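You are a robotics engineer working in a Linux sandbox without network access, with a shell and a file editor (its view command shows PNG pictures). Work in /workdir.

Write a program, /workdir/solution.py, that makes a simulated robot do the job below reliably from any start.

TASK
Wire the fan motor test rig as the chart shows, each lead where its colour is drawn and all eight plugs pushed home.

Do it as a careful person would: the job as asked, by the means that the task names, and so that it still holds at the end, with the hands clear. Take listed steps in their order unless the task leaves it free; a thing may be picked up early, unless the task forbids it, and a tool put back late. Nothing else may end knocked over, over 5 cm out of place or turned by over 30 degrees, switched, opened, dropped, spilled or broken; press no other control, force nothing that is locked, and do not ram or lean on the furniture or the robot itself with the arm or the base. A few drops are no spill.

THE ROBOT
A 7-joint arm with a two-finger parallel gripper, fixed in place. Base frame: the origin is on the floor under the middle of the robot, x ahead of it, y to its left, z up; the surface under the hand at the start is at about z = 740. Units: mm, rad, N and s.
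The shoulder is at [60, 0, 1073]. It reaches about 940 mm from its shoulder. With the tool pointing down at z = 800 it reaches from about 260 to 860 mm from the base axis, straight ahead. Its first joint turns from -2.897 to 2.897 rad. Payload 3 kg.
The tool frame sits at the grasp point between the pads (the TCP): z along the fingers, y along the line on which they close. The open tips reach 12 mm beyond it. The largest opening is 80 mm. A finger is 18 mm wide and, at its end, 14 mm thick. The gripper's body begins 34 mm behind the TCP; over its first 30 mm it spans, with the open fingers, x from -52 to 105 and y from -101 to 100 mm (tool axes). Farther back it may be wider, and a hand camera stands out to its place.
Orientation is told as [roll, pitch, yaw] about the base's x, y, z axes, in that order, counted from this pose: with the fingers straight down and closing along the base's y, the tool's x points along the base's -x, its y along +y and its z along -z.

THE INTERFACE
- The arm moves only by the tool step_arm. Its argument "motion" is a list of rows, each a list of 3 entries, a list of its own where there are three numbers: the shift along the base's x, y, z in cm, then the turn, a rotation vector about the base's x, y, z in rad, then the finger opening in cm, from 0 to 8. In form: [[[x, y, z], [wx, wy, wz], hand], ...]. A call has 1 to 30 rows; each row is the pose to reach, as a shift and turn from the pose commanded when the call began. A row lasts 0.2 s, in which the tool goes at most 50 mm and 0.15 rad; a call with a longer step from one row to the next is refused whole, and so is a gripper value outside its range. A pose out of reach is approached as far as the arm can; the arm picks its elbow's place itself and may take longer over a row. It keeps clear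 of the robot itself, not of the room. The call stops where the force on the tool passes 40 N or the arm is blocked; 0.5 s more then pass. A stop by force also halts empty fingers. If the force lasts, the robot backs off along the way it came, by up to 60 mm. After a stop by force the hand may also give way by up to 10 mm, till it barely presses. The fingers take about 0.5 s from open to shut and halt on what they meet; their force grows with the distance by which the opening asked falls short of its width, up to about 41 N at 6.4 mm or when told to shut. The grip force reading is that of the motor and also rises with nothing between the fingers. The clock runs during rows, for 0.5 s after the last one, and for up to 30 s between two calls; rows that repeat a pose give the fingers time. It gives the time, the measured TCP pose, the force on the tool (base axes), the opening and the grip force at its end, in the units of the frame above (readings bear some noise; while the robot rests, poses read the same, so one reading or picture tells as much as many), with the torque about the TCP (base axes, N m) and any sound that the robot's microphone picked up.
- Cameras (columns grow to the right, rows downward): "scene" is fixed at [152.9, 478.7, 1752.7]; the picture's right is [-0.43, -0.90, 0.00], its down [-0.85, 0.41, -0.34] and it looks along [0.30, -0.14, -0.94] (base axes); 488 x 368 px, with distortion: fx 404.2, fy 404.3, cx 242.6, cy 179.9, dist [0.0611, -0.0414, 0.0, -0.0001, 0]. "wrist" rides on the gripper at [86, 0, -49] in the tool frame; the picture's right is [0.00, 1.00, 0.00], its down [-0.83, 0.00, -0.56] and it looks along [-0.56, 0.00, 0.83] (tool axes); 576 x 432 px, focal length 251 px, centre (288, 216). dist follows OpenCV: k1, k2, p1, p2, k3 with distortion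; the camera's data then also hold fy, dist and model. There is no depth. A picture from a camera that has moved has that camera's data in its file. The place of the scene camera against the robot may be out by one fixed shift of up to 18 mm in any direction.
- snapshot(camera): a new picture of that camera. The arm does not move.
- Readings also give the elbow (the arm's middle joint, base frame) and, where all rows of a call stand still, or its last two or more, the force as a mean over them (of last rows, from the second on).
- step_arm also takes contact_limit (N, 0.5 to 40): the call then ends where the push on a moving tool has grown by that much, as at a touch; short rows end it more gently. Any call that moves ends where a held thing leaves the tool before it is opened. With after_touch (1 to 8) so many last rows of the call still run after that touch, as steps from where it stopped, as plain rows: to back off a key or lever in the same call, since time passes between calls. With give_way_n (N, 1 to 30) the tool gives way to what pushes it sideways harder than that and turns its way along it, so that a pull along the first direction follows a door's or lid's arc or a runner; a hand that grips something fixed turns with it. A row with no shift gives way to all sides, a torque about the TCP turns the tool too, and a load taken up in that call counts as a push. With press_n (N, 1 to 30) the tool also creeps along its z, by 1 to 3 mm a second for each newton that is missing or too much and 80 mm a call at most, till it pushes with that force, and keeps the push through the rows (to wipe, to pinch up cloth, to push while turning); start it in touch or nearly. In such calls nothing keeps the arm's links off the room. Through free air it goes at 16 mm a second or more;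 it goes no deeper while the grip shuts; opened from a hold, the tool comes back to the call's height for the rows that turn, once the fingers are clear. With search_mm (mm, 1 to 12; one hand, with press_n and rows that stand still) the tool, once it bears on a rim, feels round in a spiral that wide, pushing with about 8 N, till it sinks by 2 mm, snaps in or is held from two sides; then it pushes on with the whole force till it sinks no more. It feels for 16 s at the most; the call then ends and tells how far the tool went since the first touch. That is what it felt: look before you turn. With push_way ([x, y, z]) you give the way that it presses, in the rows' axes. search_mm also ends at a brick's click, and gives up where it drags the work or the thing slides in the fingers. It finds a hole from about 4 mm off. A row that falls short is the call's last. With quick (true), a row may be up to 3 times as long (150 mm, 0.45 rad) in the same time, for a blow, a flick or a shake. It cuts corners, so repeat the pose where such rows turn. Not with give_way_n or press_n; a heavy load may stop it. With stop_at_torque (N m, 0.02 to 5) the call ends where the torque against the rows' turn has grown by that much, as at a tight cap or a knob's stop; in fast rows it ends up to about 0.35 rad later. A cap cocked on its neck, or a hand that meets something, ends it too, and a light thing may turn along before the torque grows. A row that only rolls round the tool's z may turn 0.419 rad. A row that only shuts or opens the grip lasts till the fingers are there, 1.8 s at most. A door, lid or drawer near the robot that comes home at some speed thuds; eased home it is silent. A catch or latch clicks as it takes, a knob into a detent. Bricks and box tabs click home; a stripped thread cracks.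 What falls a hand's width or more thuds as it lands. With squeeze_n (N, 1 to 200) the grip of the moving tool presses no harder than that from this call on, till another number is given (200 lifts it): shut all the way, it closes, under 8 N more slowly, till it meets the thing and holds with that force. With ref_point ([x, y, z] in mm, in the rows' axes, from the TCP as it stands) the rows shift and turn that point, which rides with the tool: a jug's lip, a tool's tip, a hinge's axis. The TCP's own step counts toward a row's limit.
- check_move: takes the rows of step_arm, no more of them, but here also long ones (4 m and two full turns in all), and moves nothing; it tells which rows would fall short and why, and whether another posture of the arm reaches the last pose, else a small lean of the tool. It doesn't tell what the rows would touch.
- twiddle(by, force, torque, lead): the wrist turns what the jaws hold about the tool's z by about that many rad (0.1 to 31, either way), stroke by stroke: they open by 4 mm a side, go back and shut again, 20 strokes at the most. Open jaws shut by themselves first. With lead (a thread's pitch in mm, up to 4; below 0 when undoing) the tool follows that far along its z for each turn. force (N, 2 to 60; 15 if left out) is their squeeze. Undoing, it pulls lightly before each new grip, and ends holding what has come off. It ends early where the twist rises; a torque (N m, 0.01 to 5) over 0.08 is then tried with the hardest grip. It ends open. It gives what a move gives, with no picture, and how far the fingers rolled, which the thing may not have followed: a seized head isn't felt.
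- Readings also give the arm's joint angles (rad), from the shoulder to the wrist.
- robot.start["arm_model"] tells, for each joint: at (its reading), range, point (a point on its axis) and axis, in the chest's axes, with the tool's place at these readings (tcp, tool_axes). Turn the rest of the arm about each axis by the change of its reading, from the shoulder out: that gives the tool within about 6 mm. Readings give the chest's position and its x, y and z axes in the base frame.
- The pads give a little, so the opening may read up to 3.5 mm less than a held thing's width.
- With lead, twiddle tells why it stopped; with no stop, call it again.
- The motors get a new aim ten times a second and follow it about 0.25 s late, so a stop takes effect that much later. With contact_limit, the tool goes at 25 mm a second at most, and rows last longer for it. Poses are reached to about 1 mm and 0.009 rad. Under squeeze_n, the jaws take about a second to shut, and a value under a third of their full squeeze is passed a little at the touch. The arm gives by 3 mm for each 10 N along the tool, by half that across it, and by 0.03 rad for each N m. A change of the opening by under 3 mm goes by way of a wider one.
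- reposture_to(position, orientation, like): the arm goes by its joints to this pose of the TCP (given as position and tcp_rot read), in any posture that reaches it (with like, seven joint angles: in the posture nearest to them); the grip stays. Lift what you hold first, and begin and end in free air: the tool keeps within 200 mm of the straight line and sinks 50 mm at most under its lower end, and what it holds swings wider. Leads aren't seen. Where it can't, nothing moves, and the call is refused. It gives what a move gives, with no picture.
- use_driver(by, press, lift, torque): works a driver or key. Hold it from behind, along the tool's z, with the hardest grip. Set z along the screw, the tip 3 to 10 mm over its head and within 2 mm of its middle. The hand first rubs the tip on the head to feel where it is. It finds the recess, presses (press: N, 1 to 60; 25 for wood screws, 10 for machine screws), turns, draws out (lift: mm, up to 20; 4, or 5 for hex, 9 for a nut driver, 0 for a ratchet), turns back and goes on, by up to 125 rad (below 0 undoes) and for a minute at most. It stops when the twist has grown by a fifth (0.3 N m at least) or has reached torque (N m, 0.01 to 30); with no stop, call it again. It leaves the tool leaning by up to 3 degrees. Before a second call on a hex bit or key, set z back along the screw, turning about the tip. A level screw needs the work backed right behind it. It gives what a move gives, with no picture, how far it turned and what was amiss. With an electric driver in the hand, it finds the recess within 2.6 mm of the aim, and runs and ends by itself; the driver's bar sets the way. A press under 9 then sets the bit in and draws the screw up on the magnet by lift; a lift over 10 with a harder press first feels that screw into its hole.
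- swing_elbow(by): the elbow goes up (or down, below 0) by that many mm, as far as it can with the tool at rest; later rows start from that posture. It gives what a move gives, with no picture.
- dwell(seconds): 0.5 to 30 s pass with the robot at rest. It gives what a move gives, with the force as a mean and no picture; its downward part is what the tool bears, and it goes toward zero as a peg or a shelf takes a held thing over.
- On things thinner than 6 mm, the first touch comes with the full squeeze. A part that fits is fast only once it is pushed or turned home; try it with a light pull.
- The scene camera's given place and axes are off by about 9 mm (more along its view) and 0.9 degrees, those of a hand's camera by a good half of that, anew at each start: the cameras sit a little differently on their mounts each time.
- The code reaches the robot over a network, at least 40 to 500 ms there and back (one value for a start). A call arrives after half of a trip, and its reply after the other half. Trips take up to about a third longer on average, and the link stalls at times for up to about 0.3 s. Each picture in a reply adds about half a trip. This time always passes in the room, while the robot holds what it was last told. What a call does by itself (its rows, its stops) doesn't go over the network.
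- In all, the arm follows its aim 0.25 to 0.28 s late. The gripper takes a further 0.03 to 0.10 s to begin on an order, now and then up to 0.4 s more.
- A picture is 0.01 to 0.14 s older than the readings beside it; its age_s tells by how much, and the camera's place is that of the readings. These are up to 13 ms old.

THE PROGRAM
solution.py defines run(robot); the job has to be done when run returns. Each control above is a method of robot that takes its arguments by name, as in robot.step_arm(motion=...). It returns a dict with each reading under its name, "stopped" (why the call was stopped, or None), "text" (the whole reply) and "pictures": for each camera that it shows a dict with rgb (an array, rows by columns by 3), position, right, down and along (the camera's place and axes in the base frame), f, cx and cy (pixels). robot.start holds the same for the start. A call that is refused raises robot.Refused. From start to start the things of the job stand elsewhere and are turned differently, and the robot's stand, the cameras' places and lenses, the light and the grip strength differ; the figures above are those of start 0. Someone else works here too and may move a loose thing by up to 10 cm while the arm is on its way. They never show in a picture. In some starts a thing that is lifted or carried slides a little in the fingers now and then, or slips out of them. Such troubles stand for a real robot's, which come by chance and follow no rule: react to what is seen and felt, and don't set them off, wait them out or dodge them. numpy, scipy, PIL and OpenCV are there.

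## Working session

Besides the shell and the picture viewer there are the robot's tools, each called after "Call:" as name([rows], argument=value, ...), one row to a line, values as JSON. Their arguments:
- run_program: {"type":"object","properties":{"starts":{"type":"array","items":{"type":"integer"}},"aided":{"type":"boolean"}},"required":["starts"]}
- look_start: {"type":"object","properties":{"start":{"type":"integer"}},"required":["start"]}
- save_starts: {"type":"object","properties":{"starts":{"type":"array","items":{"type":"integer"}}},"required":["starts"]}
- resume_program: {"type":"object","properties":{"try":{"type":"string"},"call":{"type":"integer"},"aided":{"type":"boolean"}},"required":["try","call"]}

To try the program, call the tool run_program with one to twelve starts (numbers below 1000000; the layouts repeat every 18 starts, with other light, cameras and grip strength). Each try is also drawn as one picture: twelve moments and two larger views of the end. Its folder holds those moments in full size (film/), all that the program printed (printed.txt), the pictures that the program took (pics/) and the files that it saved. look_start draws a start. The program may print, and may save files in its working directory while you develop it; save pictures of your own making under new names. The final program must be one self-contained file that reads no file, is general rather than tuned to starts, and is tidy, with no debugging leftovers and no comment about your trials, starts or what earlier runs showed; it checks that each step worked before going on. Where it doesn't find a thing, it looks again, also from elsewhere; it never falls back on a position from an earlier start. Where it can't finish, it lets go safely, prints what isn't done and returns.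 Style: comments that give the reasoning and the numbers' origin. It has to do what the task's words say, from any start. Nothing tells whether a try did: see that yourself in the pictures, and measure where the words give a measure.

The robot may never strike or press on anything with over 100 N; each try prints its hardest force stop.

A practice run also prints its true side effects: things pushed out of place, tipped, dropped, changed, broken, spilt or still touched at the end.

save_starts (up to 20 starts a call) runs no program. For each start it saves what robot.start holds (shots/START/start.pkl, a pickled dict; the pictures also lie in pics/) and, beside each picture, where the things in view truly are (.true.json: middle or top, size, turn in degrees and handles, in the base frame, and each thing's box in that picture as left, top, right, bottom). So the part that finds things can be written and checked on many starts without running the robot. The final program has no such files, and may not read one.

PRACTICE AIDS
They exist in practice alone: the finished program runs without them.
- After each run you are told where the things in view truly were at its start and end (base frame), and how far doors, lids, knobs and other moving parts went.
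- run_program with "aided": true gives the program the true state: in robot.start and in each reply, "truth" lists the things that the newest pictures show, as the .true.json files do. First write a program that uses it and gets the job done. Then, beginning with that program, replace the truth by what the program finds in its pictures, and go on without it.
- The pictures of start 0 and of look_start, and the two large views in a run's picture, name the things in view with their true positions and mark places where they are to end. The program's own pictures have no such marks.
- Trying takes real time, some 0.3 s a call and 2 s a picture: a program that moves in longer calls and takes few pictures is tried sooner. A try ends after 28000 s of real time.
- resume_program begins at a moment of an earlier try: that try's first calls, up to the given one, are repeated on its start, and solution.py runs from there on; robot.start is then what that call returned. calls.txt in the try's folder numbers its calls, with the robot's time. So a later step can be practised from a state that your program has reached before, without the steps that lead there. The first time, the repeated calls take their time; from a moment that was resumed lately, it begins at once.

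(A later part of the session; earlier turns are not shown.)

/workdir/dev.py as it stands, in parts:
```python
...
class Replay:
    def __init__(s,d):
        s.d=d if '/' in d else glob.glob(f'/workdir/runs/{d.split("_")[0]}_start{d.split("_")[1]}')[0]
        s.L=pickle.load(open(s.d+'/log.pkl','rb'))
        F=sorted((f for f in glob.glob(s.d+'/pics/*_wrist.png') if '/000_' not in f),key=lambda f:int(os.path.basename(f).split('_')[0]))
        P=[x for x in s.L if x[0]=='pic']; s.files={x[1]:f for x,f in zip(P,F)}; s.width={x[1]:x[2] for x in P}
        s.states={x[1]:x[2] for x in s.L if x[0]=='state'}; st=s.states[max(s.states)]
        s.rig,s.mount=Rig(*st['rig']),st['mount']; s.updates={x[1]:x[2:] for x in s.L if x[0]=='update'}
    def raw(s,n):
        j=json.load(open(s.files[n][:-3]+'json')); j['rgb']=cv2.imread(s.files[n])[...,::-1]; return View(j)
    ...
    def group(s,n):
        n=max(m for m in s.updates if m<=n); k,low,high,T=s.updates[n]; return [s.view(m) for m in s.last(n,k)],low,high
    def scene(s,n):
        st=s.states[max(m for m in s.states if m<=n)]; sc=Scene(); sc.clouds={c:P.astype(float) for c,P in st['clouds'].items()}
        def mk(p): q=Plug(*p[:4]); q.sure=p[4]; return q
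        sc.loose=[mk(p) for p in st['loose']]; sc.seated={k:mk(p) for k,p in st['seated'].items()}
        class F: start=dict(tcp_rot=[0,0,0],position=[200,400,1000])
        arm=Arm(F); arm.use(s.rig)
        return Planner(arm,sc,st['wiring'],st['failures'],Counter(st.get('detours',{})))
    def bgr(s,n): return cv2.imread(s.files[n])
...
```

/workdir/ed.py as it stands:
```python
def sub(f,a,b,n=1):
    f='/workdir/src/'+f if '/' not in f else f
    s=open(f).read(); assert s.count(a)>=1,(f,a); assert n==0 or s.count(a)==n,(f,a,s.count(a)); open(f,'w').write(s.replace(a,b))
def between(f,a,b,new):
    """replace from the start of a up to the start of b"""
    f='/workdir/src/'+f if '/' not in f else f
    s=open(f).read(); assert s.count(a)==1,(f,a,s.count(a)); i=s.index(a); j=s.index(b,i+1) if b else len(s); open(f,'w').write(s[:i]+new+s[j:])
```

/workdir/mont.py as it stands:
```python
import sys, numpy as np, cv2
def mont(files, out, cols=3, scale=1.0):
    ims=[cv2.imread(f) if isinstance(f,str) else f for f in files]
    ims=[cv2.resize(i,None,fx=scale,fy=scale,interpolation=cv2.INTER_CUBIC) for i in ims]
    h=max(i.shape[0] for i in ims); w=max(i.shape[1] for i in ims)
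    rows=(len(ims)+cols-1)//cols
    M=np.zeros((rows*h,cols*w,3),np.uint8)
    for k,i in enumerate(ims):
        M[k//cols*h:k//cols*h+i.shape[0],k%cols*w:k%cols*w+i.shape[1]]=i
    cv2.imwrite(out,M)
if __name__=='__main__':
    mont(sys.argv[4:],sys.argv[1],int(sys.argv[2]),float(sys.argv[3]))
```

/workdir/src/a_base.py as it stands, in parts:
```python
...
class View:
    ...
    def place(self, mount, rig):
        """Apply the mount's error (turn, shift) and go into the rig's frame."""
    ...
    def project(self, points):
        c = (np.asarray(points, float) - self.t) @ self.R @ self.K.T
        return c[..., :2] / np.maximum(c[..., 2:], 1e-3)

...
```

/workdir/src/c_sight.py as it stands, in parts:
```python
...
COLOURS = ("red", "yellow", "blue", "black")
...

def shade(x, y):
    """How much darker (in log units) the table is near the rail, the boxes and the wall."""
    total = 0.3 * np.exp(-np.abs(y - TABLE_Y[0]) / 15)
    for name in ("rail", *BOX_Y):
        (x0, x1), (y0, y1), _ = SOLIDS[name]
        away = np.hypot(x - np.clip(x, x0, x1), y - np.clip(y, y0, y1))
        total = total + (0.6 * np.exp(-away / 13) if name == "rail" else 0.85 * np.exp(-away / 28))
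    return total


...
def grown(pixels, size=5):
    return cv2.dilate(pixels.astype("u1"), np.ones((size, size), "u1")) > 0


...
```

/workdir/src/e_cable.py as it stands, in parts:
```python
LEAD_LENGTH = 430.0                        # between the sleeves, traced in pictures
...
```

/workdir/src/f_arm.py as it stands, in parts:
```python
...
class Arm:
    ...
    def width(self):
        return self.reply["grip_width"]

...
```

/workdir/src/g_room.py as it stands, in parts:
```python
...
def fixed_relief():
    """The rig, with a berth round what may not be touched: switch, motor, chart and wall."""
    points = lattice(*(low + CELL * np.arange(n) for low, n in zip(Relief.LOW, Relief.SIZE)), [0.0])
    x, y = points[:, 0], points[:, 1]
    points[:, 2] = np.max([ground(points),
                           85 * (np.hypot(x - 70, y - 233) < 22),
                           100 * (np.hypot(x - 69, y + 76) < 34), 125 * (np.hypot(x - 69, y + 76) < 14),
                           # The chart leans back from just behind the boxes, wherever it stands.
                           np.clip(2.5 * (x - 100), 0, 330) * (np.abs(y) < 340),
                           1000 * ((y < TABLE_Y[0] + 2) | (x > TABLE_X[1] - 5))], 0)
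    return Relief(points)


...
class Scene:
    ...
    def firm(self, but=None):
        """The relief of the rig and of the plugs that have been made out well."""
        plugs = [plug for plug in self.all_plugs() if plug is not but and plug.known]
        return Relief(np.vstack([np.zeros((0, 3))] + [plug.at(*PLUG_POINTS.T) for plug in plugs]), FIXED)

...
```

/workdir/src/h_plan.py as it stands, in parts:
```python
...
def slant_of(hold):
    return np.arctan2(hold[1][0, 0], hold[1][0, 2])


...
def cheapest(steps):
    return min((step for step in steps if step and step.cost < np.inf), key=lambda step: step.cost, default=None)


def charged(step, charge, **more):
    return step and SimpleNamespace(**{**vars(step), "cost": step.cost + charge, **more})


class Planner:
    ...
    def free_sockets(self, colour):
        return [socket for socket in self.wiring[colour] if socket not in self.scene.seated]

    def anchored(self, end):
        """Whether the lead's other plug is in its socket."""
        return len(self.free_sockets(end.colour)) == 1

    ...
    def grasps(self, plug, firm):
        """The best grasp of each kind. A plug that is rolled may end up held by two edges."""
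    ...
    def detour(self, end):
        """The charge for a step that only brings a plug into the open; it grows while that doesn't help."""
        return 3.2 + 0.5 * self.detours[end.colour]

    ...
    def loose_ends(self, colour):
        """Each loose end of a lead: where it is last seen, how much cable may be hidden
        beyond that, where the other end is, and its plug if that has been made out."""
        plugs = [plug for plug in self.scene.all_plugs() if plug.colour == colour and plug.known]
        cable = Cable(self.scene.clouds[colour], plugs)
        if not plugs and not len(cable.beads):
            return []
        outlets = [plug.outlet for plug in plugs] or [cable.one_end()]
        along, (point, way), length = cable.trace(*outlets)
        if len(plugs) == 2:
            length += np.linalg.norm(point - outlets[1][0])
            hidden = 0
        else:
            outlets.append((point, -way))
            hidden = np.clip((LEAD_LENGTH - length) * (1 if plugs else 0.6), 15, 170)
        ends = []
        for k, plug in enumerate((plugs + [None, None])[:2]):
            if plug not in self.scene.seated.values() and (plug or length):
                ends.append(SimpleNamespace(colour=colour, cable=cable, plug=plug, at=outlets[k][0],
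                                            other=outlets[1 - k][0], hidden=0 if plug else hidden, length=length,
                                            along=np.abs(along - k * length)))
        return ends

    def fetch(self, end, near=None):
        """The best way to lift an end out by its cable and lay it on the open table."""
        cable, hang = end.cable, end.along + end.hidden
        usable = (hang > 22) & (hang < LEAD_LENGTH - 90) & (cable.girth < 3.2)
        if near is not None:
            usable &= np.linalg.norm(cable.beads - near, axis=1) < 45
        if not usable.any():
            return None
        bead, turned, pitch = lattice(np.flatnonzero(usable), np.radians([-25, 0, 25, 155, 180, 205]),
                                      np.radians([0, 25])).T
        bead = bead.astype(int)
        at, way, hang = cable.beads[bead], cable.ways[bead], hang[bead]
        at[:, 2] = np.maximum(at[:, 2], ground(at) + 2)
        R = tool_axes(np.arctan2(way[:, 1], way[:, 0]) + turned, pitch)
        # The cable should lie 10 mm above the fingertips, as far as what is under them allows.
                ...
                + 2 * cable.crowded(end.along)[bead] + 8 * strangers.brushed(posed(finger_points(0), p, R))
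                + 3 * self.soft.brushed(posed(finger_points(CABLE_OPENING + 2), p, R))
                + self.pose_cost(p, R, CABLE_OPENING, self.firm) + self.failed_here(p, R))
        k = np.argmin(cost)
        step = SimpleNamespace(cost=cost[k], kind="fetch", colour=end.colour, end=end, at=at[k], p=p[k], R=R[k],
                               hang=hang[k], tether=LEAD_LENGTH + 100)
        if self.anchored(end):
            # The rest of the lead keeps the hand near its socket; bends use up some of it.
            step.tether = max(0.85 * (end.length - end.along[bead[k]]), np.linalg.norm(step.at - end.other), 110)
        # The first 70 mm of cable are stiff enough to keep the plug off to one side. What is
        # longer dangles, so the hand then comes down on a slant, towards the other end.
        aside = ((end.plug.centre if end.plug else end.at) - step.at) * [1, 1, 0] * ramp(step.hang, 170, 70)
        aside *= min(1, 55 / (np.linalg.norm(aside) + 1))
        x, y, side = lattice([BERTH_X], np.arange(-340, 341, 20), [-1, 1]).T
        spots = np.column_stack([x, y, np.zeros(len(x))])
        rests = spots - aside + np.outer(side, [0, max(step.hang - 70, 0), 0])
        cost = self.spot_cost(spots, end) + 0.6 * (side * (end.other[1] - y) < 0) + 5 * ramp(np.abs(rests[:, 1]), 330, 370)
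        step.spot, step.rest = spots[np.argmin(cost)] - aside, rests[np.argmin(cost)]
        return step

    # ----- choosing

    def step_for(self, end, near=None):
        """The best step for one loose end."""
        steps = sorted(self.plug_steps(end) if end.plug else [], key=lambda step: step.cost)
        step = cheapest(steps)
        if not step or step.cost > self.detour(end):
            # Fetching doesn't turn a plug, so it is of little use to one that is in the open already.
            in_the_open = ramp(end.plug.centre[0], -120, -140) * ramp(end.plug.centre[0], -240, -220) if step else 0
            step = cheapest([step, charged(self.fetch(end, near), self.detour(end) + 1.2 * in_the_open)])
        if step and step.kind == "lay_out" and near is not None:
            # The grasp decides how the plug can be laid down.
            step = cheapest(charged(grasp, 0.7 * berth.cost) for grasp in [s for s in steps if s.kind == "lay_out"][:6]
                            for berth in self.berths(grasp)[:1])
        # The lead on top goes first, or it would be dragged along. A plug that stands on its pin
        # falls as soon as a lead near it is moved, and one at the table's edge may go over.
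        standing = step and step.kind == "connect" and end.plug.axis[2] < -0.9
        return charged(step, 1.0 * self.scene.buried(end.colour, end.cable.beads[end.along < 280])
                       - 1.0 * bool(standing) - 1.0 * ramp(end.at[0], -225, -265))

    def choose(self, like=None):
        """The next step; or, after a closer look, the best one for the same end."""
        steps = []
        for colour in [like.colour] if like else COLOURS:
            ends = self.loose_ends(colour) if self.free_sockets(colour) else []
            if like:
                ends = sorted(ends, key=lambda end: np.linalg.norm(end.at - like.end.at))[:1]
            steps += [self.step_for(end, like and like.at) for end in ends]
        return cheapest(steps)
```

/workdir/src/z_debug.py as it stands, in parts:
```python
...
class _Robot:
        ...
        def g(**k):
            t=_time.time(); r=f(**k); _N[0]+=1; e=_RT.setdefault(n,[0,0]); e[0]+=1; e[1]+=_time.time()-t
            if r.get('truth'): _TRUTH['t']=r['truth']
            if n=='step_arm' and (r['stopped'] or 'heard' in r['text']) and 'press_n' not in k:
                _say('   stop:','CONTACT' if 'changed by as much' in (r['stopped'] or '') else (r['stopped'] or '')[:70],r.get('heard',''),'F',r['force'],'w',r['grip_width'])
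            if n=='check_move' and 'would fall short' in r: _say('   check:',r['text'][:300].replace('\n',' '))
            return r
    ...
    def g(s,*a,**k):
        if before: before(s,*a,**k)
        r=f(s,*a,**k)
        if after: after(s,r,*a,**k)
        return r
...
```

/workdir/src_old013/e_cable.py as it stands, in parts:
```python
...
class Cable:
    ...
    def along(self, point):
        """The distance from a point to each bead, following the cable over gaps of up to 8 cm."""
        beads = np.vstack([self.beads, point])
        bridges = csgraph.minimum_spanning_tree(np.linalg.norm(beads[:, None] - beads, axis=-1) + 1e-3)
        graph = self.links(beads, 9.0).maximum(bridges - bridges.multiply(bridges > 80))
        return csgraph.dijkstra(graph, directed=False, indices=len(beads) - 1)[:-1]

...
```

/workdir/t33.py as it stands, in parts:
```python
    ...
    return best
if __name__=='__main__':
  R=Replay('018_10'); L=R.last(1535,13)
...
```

View /workdir/v/a.png

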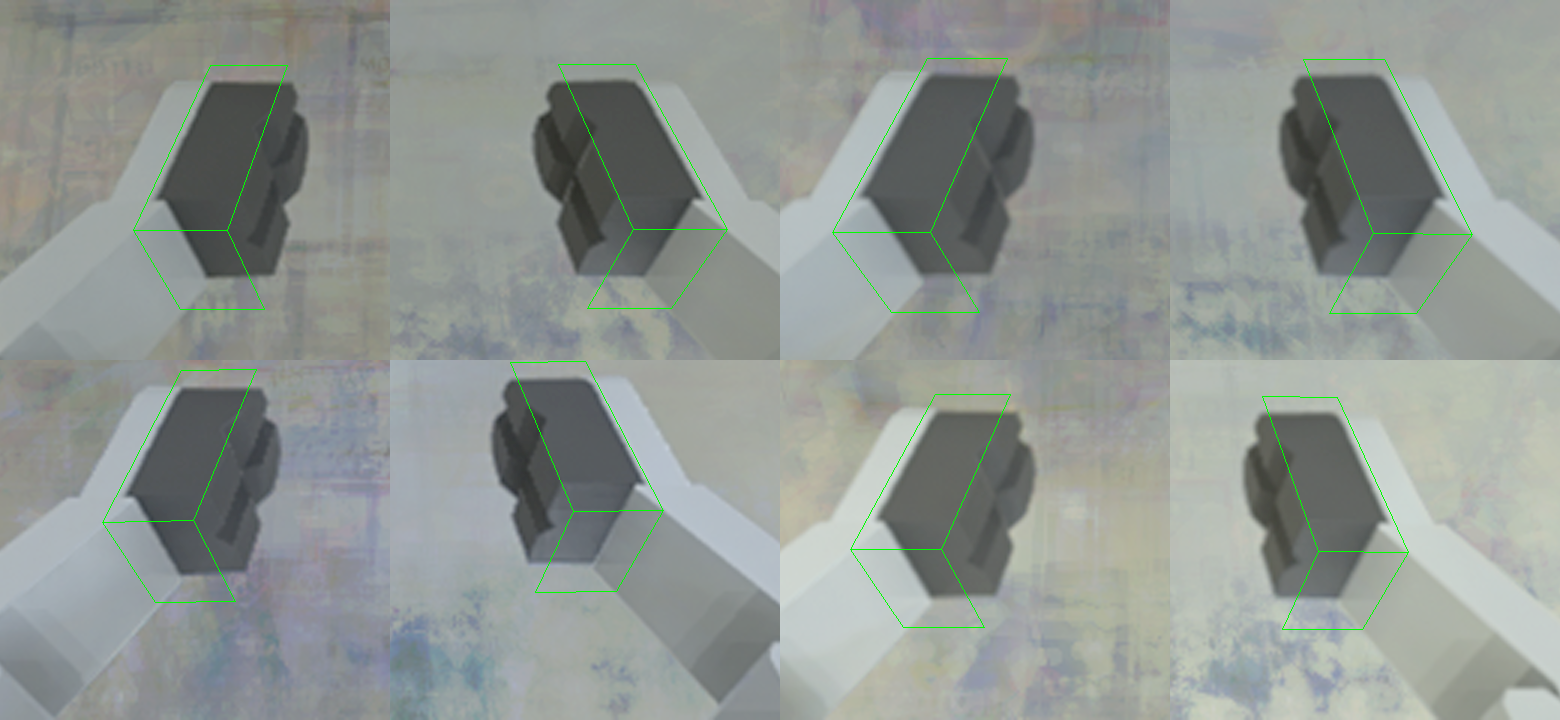

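```bash
cd /workdir && for s in 4 8 9 11 16 17; do tail -1 runs/023_start$s/log.txt | sed 's/\.[0-9]*//g'; done; cat > t40.py <<'P'
from dev import *
def edges(rgb):
    L=np.log(cv2.GaussianBlur(rgb[280:].astype('f4'),(0,0),1.3)+15)
    return np.sqrt((cv2.Sobel(L,-1,1,0)**2+cv2.Sobel(L,-1,0,1)**2).max(-1))/8
if __name__=='__main__':
  out=[]
  for d in sorted(glob.glob('runs/023_*')+glob.glob('runs/018_*')+glob.glob('runs/017_*')):
    if not os.path.exists(d+'/log.pkl'): continue
    R=Replay('/workdir/'+d); ns=[n for n in R.files if R.width[n]>70]
    E=np.array([edges(R.bgr(n)) for n in ns]); v=R.raw(ns[3]).place(R.mount,R.rig)
    P=lambda s:v.project(np.array([(x,s*(40+y),z) for x in (-8,8) for y in (0,14) for z in (11,-12)])@v.tool_R.T+v.tool_p)
    m=np.zeros(v.size[::-1],'u1')
    for s in (-1,1): cv2.fillConvexPoly(m,cv2.convexHull(P(s).astype('i4')),1)
    flat=(np.sort(E[:18],0)[-2]<.02)&(m[280:]>0); flat=cv2.erode(flat.astype('u1'),np.ones((3,3),'u1'))>0
    sc=(E[:,flat]>.04).sum(1); o=np.argsort(-sc)[:5]
    print(d[5:],len(ns),flat.sum(),[(ns[k],int(sc[k])) for k in o],np.percentile(sc,90))
    out+=[(sc[k],d[5:],ns[k],R.bgr(ns[k])[250:]) for k in o[:3]]
  out.sort(key=lambda x:-x[0]); ims=[]
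  for s,d,n,im in out[:18]:
    im=im.copy(); cv2.putText(im,'%s %d %d'%(d,n,s),(5,15),0,.5,(0,255,0),1); ims.append(im)
  cv2.imwrite('v/a.png',np.vstack([np.hstack(ims[i:i+3]) for i in range(0,18,3)]))
P
python t40.py
```

```text
[1353 3597s] {'step_arm': [857, 3736], 'snapshot': [459, 776], 'check_move': [34, 114], 'reposture_to': [3, 6]} 405
[1705 3772s] {'step_arm': [1040, 5584], 'snapshot': [624, 1039], 'check_move': [36, 34], 'reposture_to': [5, 22]} 485
[1501 3528s] {'step_arm': [943, 3121], 'snapshot': [520, 1205], 'check_move': [36, 33], 'reposture_to': [2, 3]} 469
[1139 2741s] {'step_arm': [737, 2951], 'snapshot': [371, 577], 'check_move': [27, 28], 'reposture_to': [4, 17]} 350
[1409 3244s] {'step_arm': [879, 3520], 'snapshot': [493, 749], 'check_move': [34, 30], 'reposture_to': [3, 8]} 412
[1827 4670s] {'step_arm': [1129, 4167], 'snapshot': [647, 1041], 'check_move': [42, 36], 'reposture_to': [9, 22]} 572
017_start0 101 2348 [(216, 385), (214, 384), (224, 137), (220, 123), (218, 111)] 0.0
017_start10 55 2327 [(129, 4), (2, 0), (6, 0), (4, 0), (10, 0)] 0.0
017_start13 96 2955 [(214, 23), (151, 17), (249, 16), (116, 13), (281, 9)] 0.0
017_start15 110 2228 [(323, 7), (80, 1), (6, 0), (2, 0), (10, 0)] 0.0
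017_start3 40 3171 [(2, 0), (4, 0), (6, 0), (8, 0), (10, 0)] 0.0
017_start5 100 4940 [(28, 29), (22, 1), (2, 0), (4, 0), (10, 0)] 0.0
018_start0 437 2163 [(773, 638), (771, 455), (775, 455), (1129, 169), (719, 2)] 0.0
018_start10 573 2330 [(1016, 307), (1022, 170), (1020, 88), (1018, 72), (984, 24)] 0.0
018_start13 338 2825 [(698, 484), (700, 475), (696, 256), (570, 226), (568, 148)] 0.0
018_start2 181 4287 [(612, 2), (74, 1), (6, 0), (2, 0), (10, 0)] 0.0
018_start3 424 2967 [(687, 274), (906, 114), (733, 18), (790, 18), (875, 17)] 0.0
018_start5 380 4907 [(1084, 47), (831, 18), (856, 17), (756, 17), (243, 17)] 0.0
018_start7 345 2955 [(1041, 225), (1058, 108), (1060, 45), (1062, 36), (1039, 23)] 0.0
018_start9 438 5081 [(501, 790), (503, 587), (505, 315), (1467, 17), (1427, 16)] 0.0
023_start11 304 2285 [(340, 9), (646, 5), (933, 2), (32, 1), (974, 0)] 0.0
023_start12 407 1972 [(1392, 17), (416, 14), (1381, 0), (1383, 0), (1385, 0)] 0.0
023_start16 415 2511 [(804, 6), (1214, 0), (1216, 0), (1218, 0), (1220, 0)] 0.0
023_start17 574 2566 [(186, 164), (184, 130), (182, 2), (1248, 1), (1728, 0)] 0.0
023_start4 384 1536 [(913, 156), (366, 149), (368, 140), (776, 12), (1273, 0)] 0.0
023_start8 556 2328 [(1523, 464), (1521, 455), (608, 362), (610, 318), (600, 280)] 0.0
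023_start9 463 5246 [(450, 27), (506, 22), (632, 17), (368, 16), (802, 7)] 0.0
```

View /workdir/v/a.png

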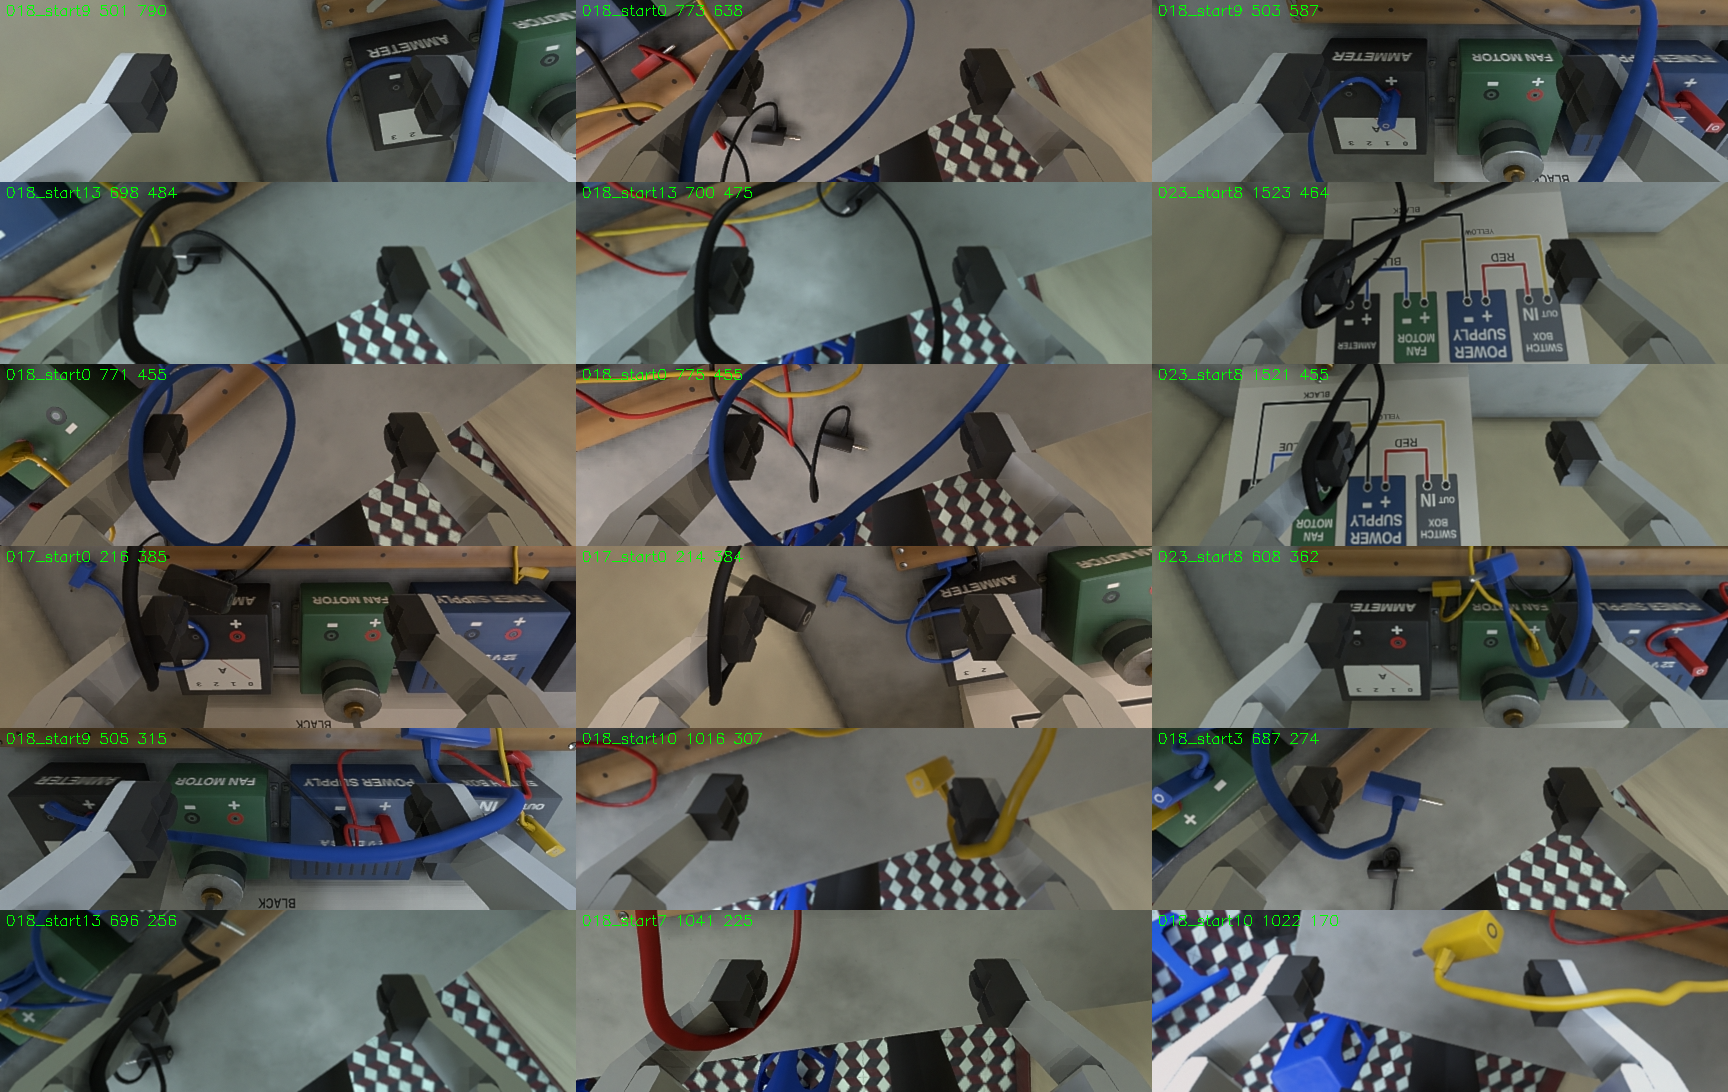

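```bash
cd /workdir
for a in 017_start0:214 018_start0:771 018_start0:1129 018_start10:1016 018_start13:568 018_start13:696 018_start3:687 018_start3:906 018_start7:1039 018_start7:1058 018_start9:501 023_start17:184 023_start4:366 023_start4:913 023_start8:600 023_start8:1521; do python - $a <<'P'
import sys,re
d,n=sys.argv[1].split(':'); n=int(n)
L=[(int(re.match(r'\[(\d+)',l).group(1)),l.strip()) for l in open(f'/workdir/runs/{d}/log.txt') if l.startswith('[')]
k=max(i for i,(m,l) in enumerate(L) if m<n and 'STEP' in l)
o=[re.sub(r' q \[.*| c\d+\.\d| err.*| end\[.*|F \[.*','',re.sub(r'\s+',' ',re.sub(r' \d+s\]',']',l))) for m,l in L[k:] if m<=n and not re.search('held|seat|rough|P1|short',l)]
print(d,n,' '.join(o)[:260])
P
done
```

```text
017_start0 214 [198] STEP fetch black at[-136 9 32] h-1 t0 hang57(hid0) [205] take True w 2.6 off [-0.2 0.5 0. ] [208] set_down [-141. 42.2 30. ] w 2.6 [211] -> True
018_start0 771 [755] STEP fetch blue at[-114 -176 88] h138 t0 hang126(hid15) [762] take True w 2.6 off [ 0.1 0.5 -0.8] [765] set_down [-195.2 -169.4 30. ] w 2.6 [768] -> True
018_start0 1129 [1112] STEP fetch black at[-174 -138 44] h129 t0 hang73(hid0) [1120] take True w 2.4 off [ 0.2 -1. 0.1] [1123] set_down [-210.8 -169.4 30. ] w 2.2 [1126] -> True
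018_start10 1016 [986] STEP connect yellow at[-172 181 9] h153 t11 a-76 q0.63 s0.3 sock0 [994] take True w 13.2 off [0.9 0.8 1.6] [1005] stop: CONTACT  [1007] P28 z76.3 F26 snap [1010] insert True [1010] -> True [1011] stop: pop 
018_start13 568 [551] STEP fetch black at[-227 -339 36] h120 t0 hang111(hid40) [559] take True w 3.1 off [ 0.4 -0.6 -1.3] [562] set_down [-197.4 -270.2 30. ] w 3.1 [565] -> True
018_start13 696 [680] STEP fetch black at[-200 -70 70] h105 t0 hang329(hid65) [687] take True w 3.1 off [-0.2 -0.2 0.1] [690] set_down [-170. -199.6 30. ] w 3.1 [693] -> True
018_start3 687 [671] STEP fetch blue at[-160 -124 47] h137 t0 hang82(hid0) [679] take True w 2.2 off [-0.4 -0.3 0.9] [682] set_down [-124.4 -296.6 30. ] w 2.2 [684] -> True
018_start3 906 [887] STEP fetch blue at[-147 -176 49] h68 t0 hang40(hid0) [894] take True w 1.9 off [ 0.4 -0.1 0.3] [897] set_down [-181.3 -225.4 30. ] w 1.9 [900] -> True [902] unwind [-171.1 -312.8 184.2] [-0. 0.5 0.2 1.8 -0.1 1.1 -0.3]
018_start7 1039 [1026] STEP fetch red at[ 5 45 98] h155 t0 hang239(hid0) [1034] take True w 0.0 off [ 0.8 -0.2 0.1] [1036] -> False
018_start7 1058 [1026] STEP fetch red at[ 5 45 98] h155 t0 hang239(hid0) [1034] take True w 0.0 off [ 0.8 -0.2 0.1] [1036] -> False
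018_start9 501 [486] STEP fetch blue at[ 4 -32 60] h-42 t0 hang92(hid0) [493] take True w 2.8 off [-0.2 -0.7 1.3] [496] set_down [-121.2 -99.3 30. ] w 2.8 [498] -> True
023_start17 184 [167] STEP fetch blue at[ -87 -182 33] h42 t0 hang125(hid0) [174] take True w 2.6 off [-0.4 1.1 1.3] [176] set_down [-195.3 -226.5 30. ] w 2.6 [179] -> True
023_start4 366 [351] STEP fetch blue at[-77 24 28] h76 t0 hang59(hid0) [358] take True w 2.4 off [-0.1 -0.9 0.2] [360] set_down [-203.9 -76.5 30. ] w 2.5 [363] -> True
023_start4 913 [898] STEP fetch yellow at[-96 74 45] h14 t0 hang57(hid0) [905] take True w 2.8 off [-0.7 -1. 0.1] [907] set_down [-145.1 22.3 30. ] w 2.8 [910] -> True
023_start8 600 [581] STEP fetch blue at[-81 -1 33] h-47 t0 hang108(hid0) [588] take True w 3.1 off [0.2 1.5 0.9] [590] set_down [-187.8 -70.3 30. ] w 3.1 [593] -> True [594] unwind [-187.8 -70.3 135. ] [ 1.4 0.4 -1. 2.4 0.6 0.6 0. ]
023_start8 1521 [1503] STEP fetch black at[-76 -91 82] h47 t0 hang197(hid15) [1510] take True w 2.9 off [-0.4 -0.4 -0.4] [1512] stop: CONTACT  [1513] set_down [-97.7 -86.4 192.7] w 2.9 [1516] -> False [1518] stop: pop 
```

```bash
cd /workdir && python - <<'P'
from dev import *
R=Replay('023_17'); ims=[]
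for n in (912,672,900-0,683,922):
    v=R.raw(n).place(R.mount,R.rig); pt=np.array([69,-76,105.]); q=v.project(pt)
    if not((q>10).all() and (q<np.array(v.size)-10).all()): continue
    k=5; im=cv2.resize(cv2.getRectSubPix(v.rgb[...,::-1].copy(),(90,90),tuple(q)),None,fx=k,fy=k,interpolation=cv2.INTER_CUBIC)
    for z in (95,100,105,110,115,120,125):
        c=((v.project([69,-76,z])-q+45)*k).astype(int); cv2.circle(im,tuple(c),2,(0,0,255),-1); cv2.putText(im,str(z),tuple(c+[25,4]),0,.4,(0,0,255),1)
    ims.append(im)
cv2.imwrite('v/a.png',np.hstack(ims))
P
```

```text
(no output)
```

View /workdir/v/a.png

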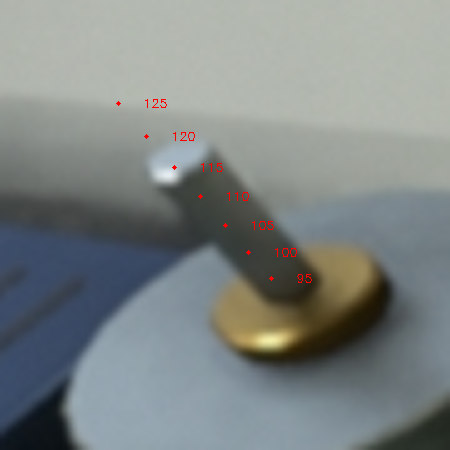

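```bash
cd /workdir && cat ed.py && python - <<'P'
from ed import *
# ---- sight
sub('src/c_sight.py','''def shade(x, y):''','''def edge_strength(view):
    light = np.log(cv2.GaussianBlur(view.rgb.astype("f4"), (0, 0), 1.3) + 15)
    return np.hypot(cv2.Sobel(light, -1, 1, 0), cv2.Sobel(light, -1, 0, 1)).max(-1) / 8


def plain_faces(views):
    """The pixels of the wide open fingertips that show no edge in these views, one view aside."""
    view = views[0]
    tips = np.zeros(view.size[::-1], "u1")
    for side in (-1, 1):
        corners = np.array(list(product((-8, 8), (40 * side, 54 * side), (-12, 11)))) @ view.tool_R.T + view.tool_p
        cv2.fillConvexPoly(tips, cv2.convexHull(view.project(corners).astype("i4")), 1)
    return (tips > 0) & ~grown(np.sort([edge_strength(view) for view in views], 0)[-2] > 0.02, 3)


def caught_side(view, plain):
    """The side (along the tool's y) of the finger that a cable hangs on, or 0.

    Its outline crosses the plain faces with hundreds of pixels; shadows make a few dozen."""
    columns = np.nonzero(plain & (edge_strength(view) > 0.04))[1]
    return np.sign(np.median(columns) - view.K[0, 2]) if len(columns) > 60 else 0


def shade(x, y):''')
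sub('src/g_room.py','125 * (np.hypot(x - 69, y + 76) < 14)','122 * (np.hypot(x - 69, y + 76) < 9)')
# ---- planner
sub('src/h_plan.py','''            if plug not in self.scene.seated.values() and (plug or length):''',
'''            if plug not in self.scene.seated.values() and (plug or length or len(self.free_sockets(colour)) == 1):''')
sub('src/h_plan.py','''        usable = (hang > 22) & (hang < LEAD_LENGTH - 90) & (cable.girth < 3.2)
        if near is not None:
            usable &= np.linalg.norm(cable.beads - near, axis=1) < 45
''','''        # If the other plug is in, only a grip in this half of the lead can lift the end clear.
        usable = (hang > 22) & (hang < (0.47 if self.anchored(end) else 0.8) * LEAD_LENGTH) & (cable.girth < 6)
        # A cable that is carved thick isn't placed well enough, but a closer look may change that.
        if near is not None:
            usable &= (np.linalg.norm(cable.beads - near, axis=1) < 45) & (cable.girth < 3.2)
''')
sub('src/h_plan.py','''            step.tether = max(0.85 * (end.length - end.along[bead[k]]), np.linalg.norm(step.at - end.other), 110)
        # The first 70 mm''','''            step.tether = max(0.85 * (end.length - end.along[bead[k]]), np.linalg.norm(step.at - end.other), 110)
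        return self.with_landing(step)

    def pull_out(self, end):
        """The last resort for an end that is out of reach: unplug the lead, and lift all of it by that plug."""
        socket, plug = next(item for item in self.scene.seated.items() if item[1].colour == end.colour)
        grasp = cheapest(g for g in self.grasps(plug, self.scene.firm(but=plug)) if abs(slant_of(g.hold)) < 0.3)
        return grasp and self.with_landing(charged(grasp, self.detour(end) + 3, kind="pull_out", end=end, socket=socket,
                                                   hang=LEAD_LENGTH, tether=2 * LEAD_LENGTH))

    def with_landing(self, step):
        """Add the spot where the hanging plug is to touch the table, and where the hand then comes to rest."""
        end = step.end
        # The first 70 mm''')
sub('src/h_plan.py','''        if step and step.kind == "lay_out" and near is not None:''','''        if self.anchored(end) and near is None and (not step or step.cost > self.detour(end) + 3):
            step = cheapest([step, self.pull_out(end)])
        if step and step.kind == "lay_out" and near is not None:''')
between('src/h_plan.py','''        steps = []
        for colour in [like.colour] if like else COLOURS:''','''        return cheapest(steps)''','''        if like:
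            ends = sorted(self.loose_ends(like.colour), key=lambda end: np.linalg.norm(end.at - like.end.at))
            return self.step_for(ends[0], like.at) if ends else None
        ends = [end for colour in COLOURS if self.free_sockets(colour) for end in self.loose_ends(colour)]
        steps = [step for step in map(self.step_for, ends) if step]
        return cheapest(charged(step, 4 * any(shuts_in(step, end) for end in ends)) for step in steps)
@@''')
s=open('src/h_plan.py').read(); print(repr(s[s.index('@@'):]))
P
```

```text
def sub(f,a,b,n=1):
    f='/workdir/src/'+f if '/' not in f else f
    s=open(f).read(); assert s.count(a)>=1,(f,a); assert n==0 or s.count(a)==n,(f,a,s.count(a)); open(f,'w').write(s.replace(a,b))
def between(f,a,b,new):
    """replace from the start of a up to the start of b"""
    f='/workdir/src/'+f if '/' not in f else f
    s=open(f).read(); assert s.count(a)==1,(f,a,s.count(a)); i=s.index(a); j=s.index(b,i+1) if b else len(s); open(f,'w').write(s[:i]+new+s[j:])
'@@        return cheapest(steps)\n'
```

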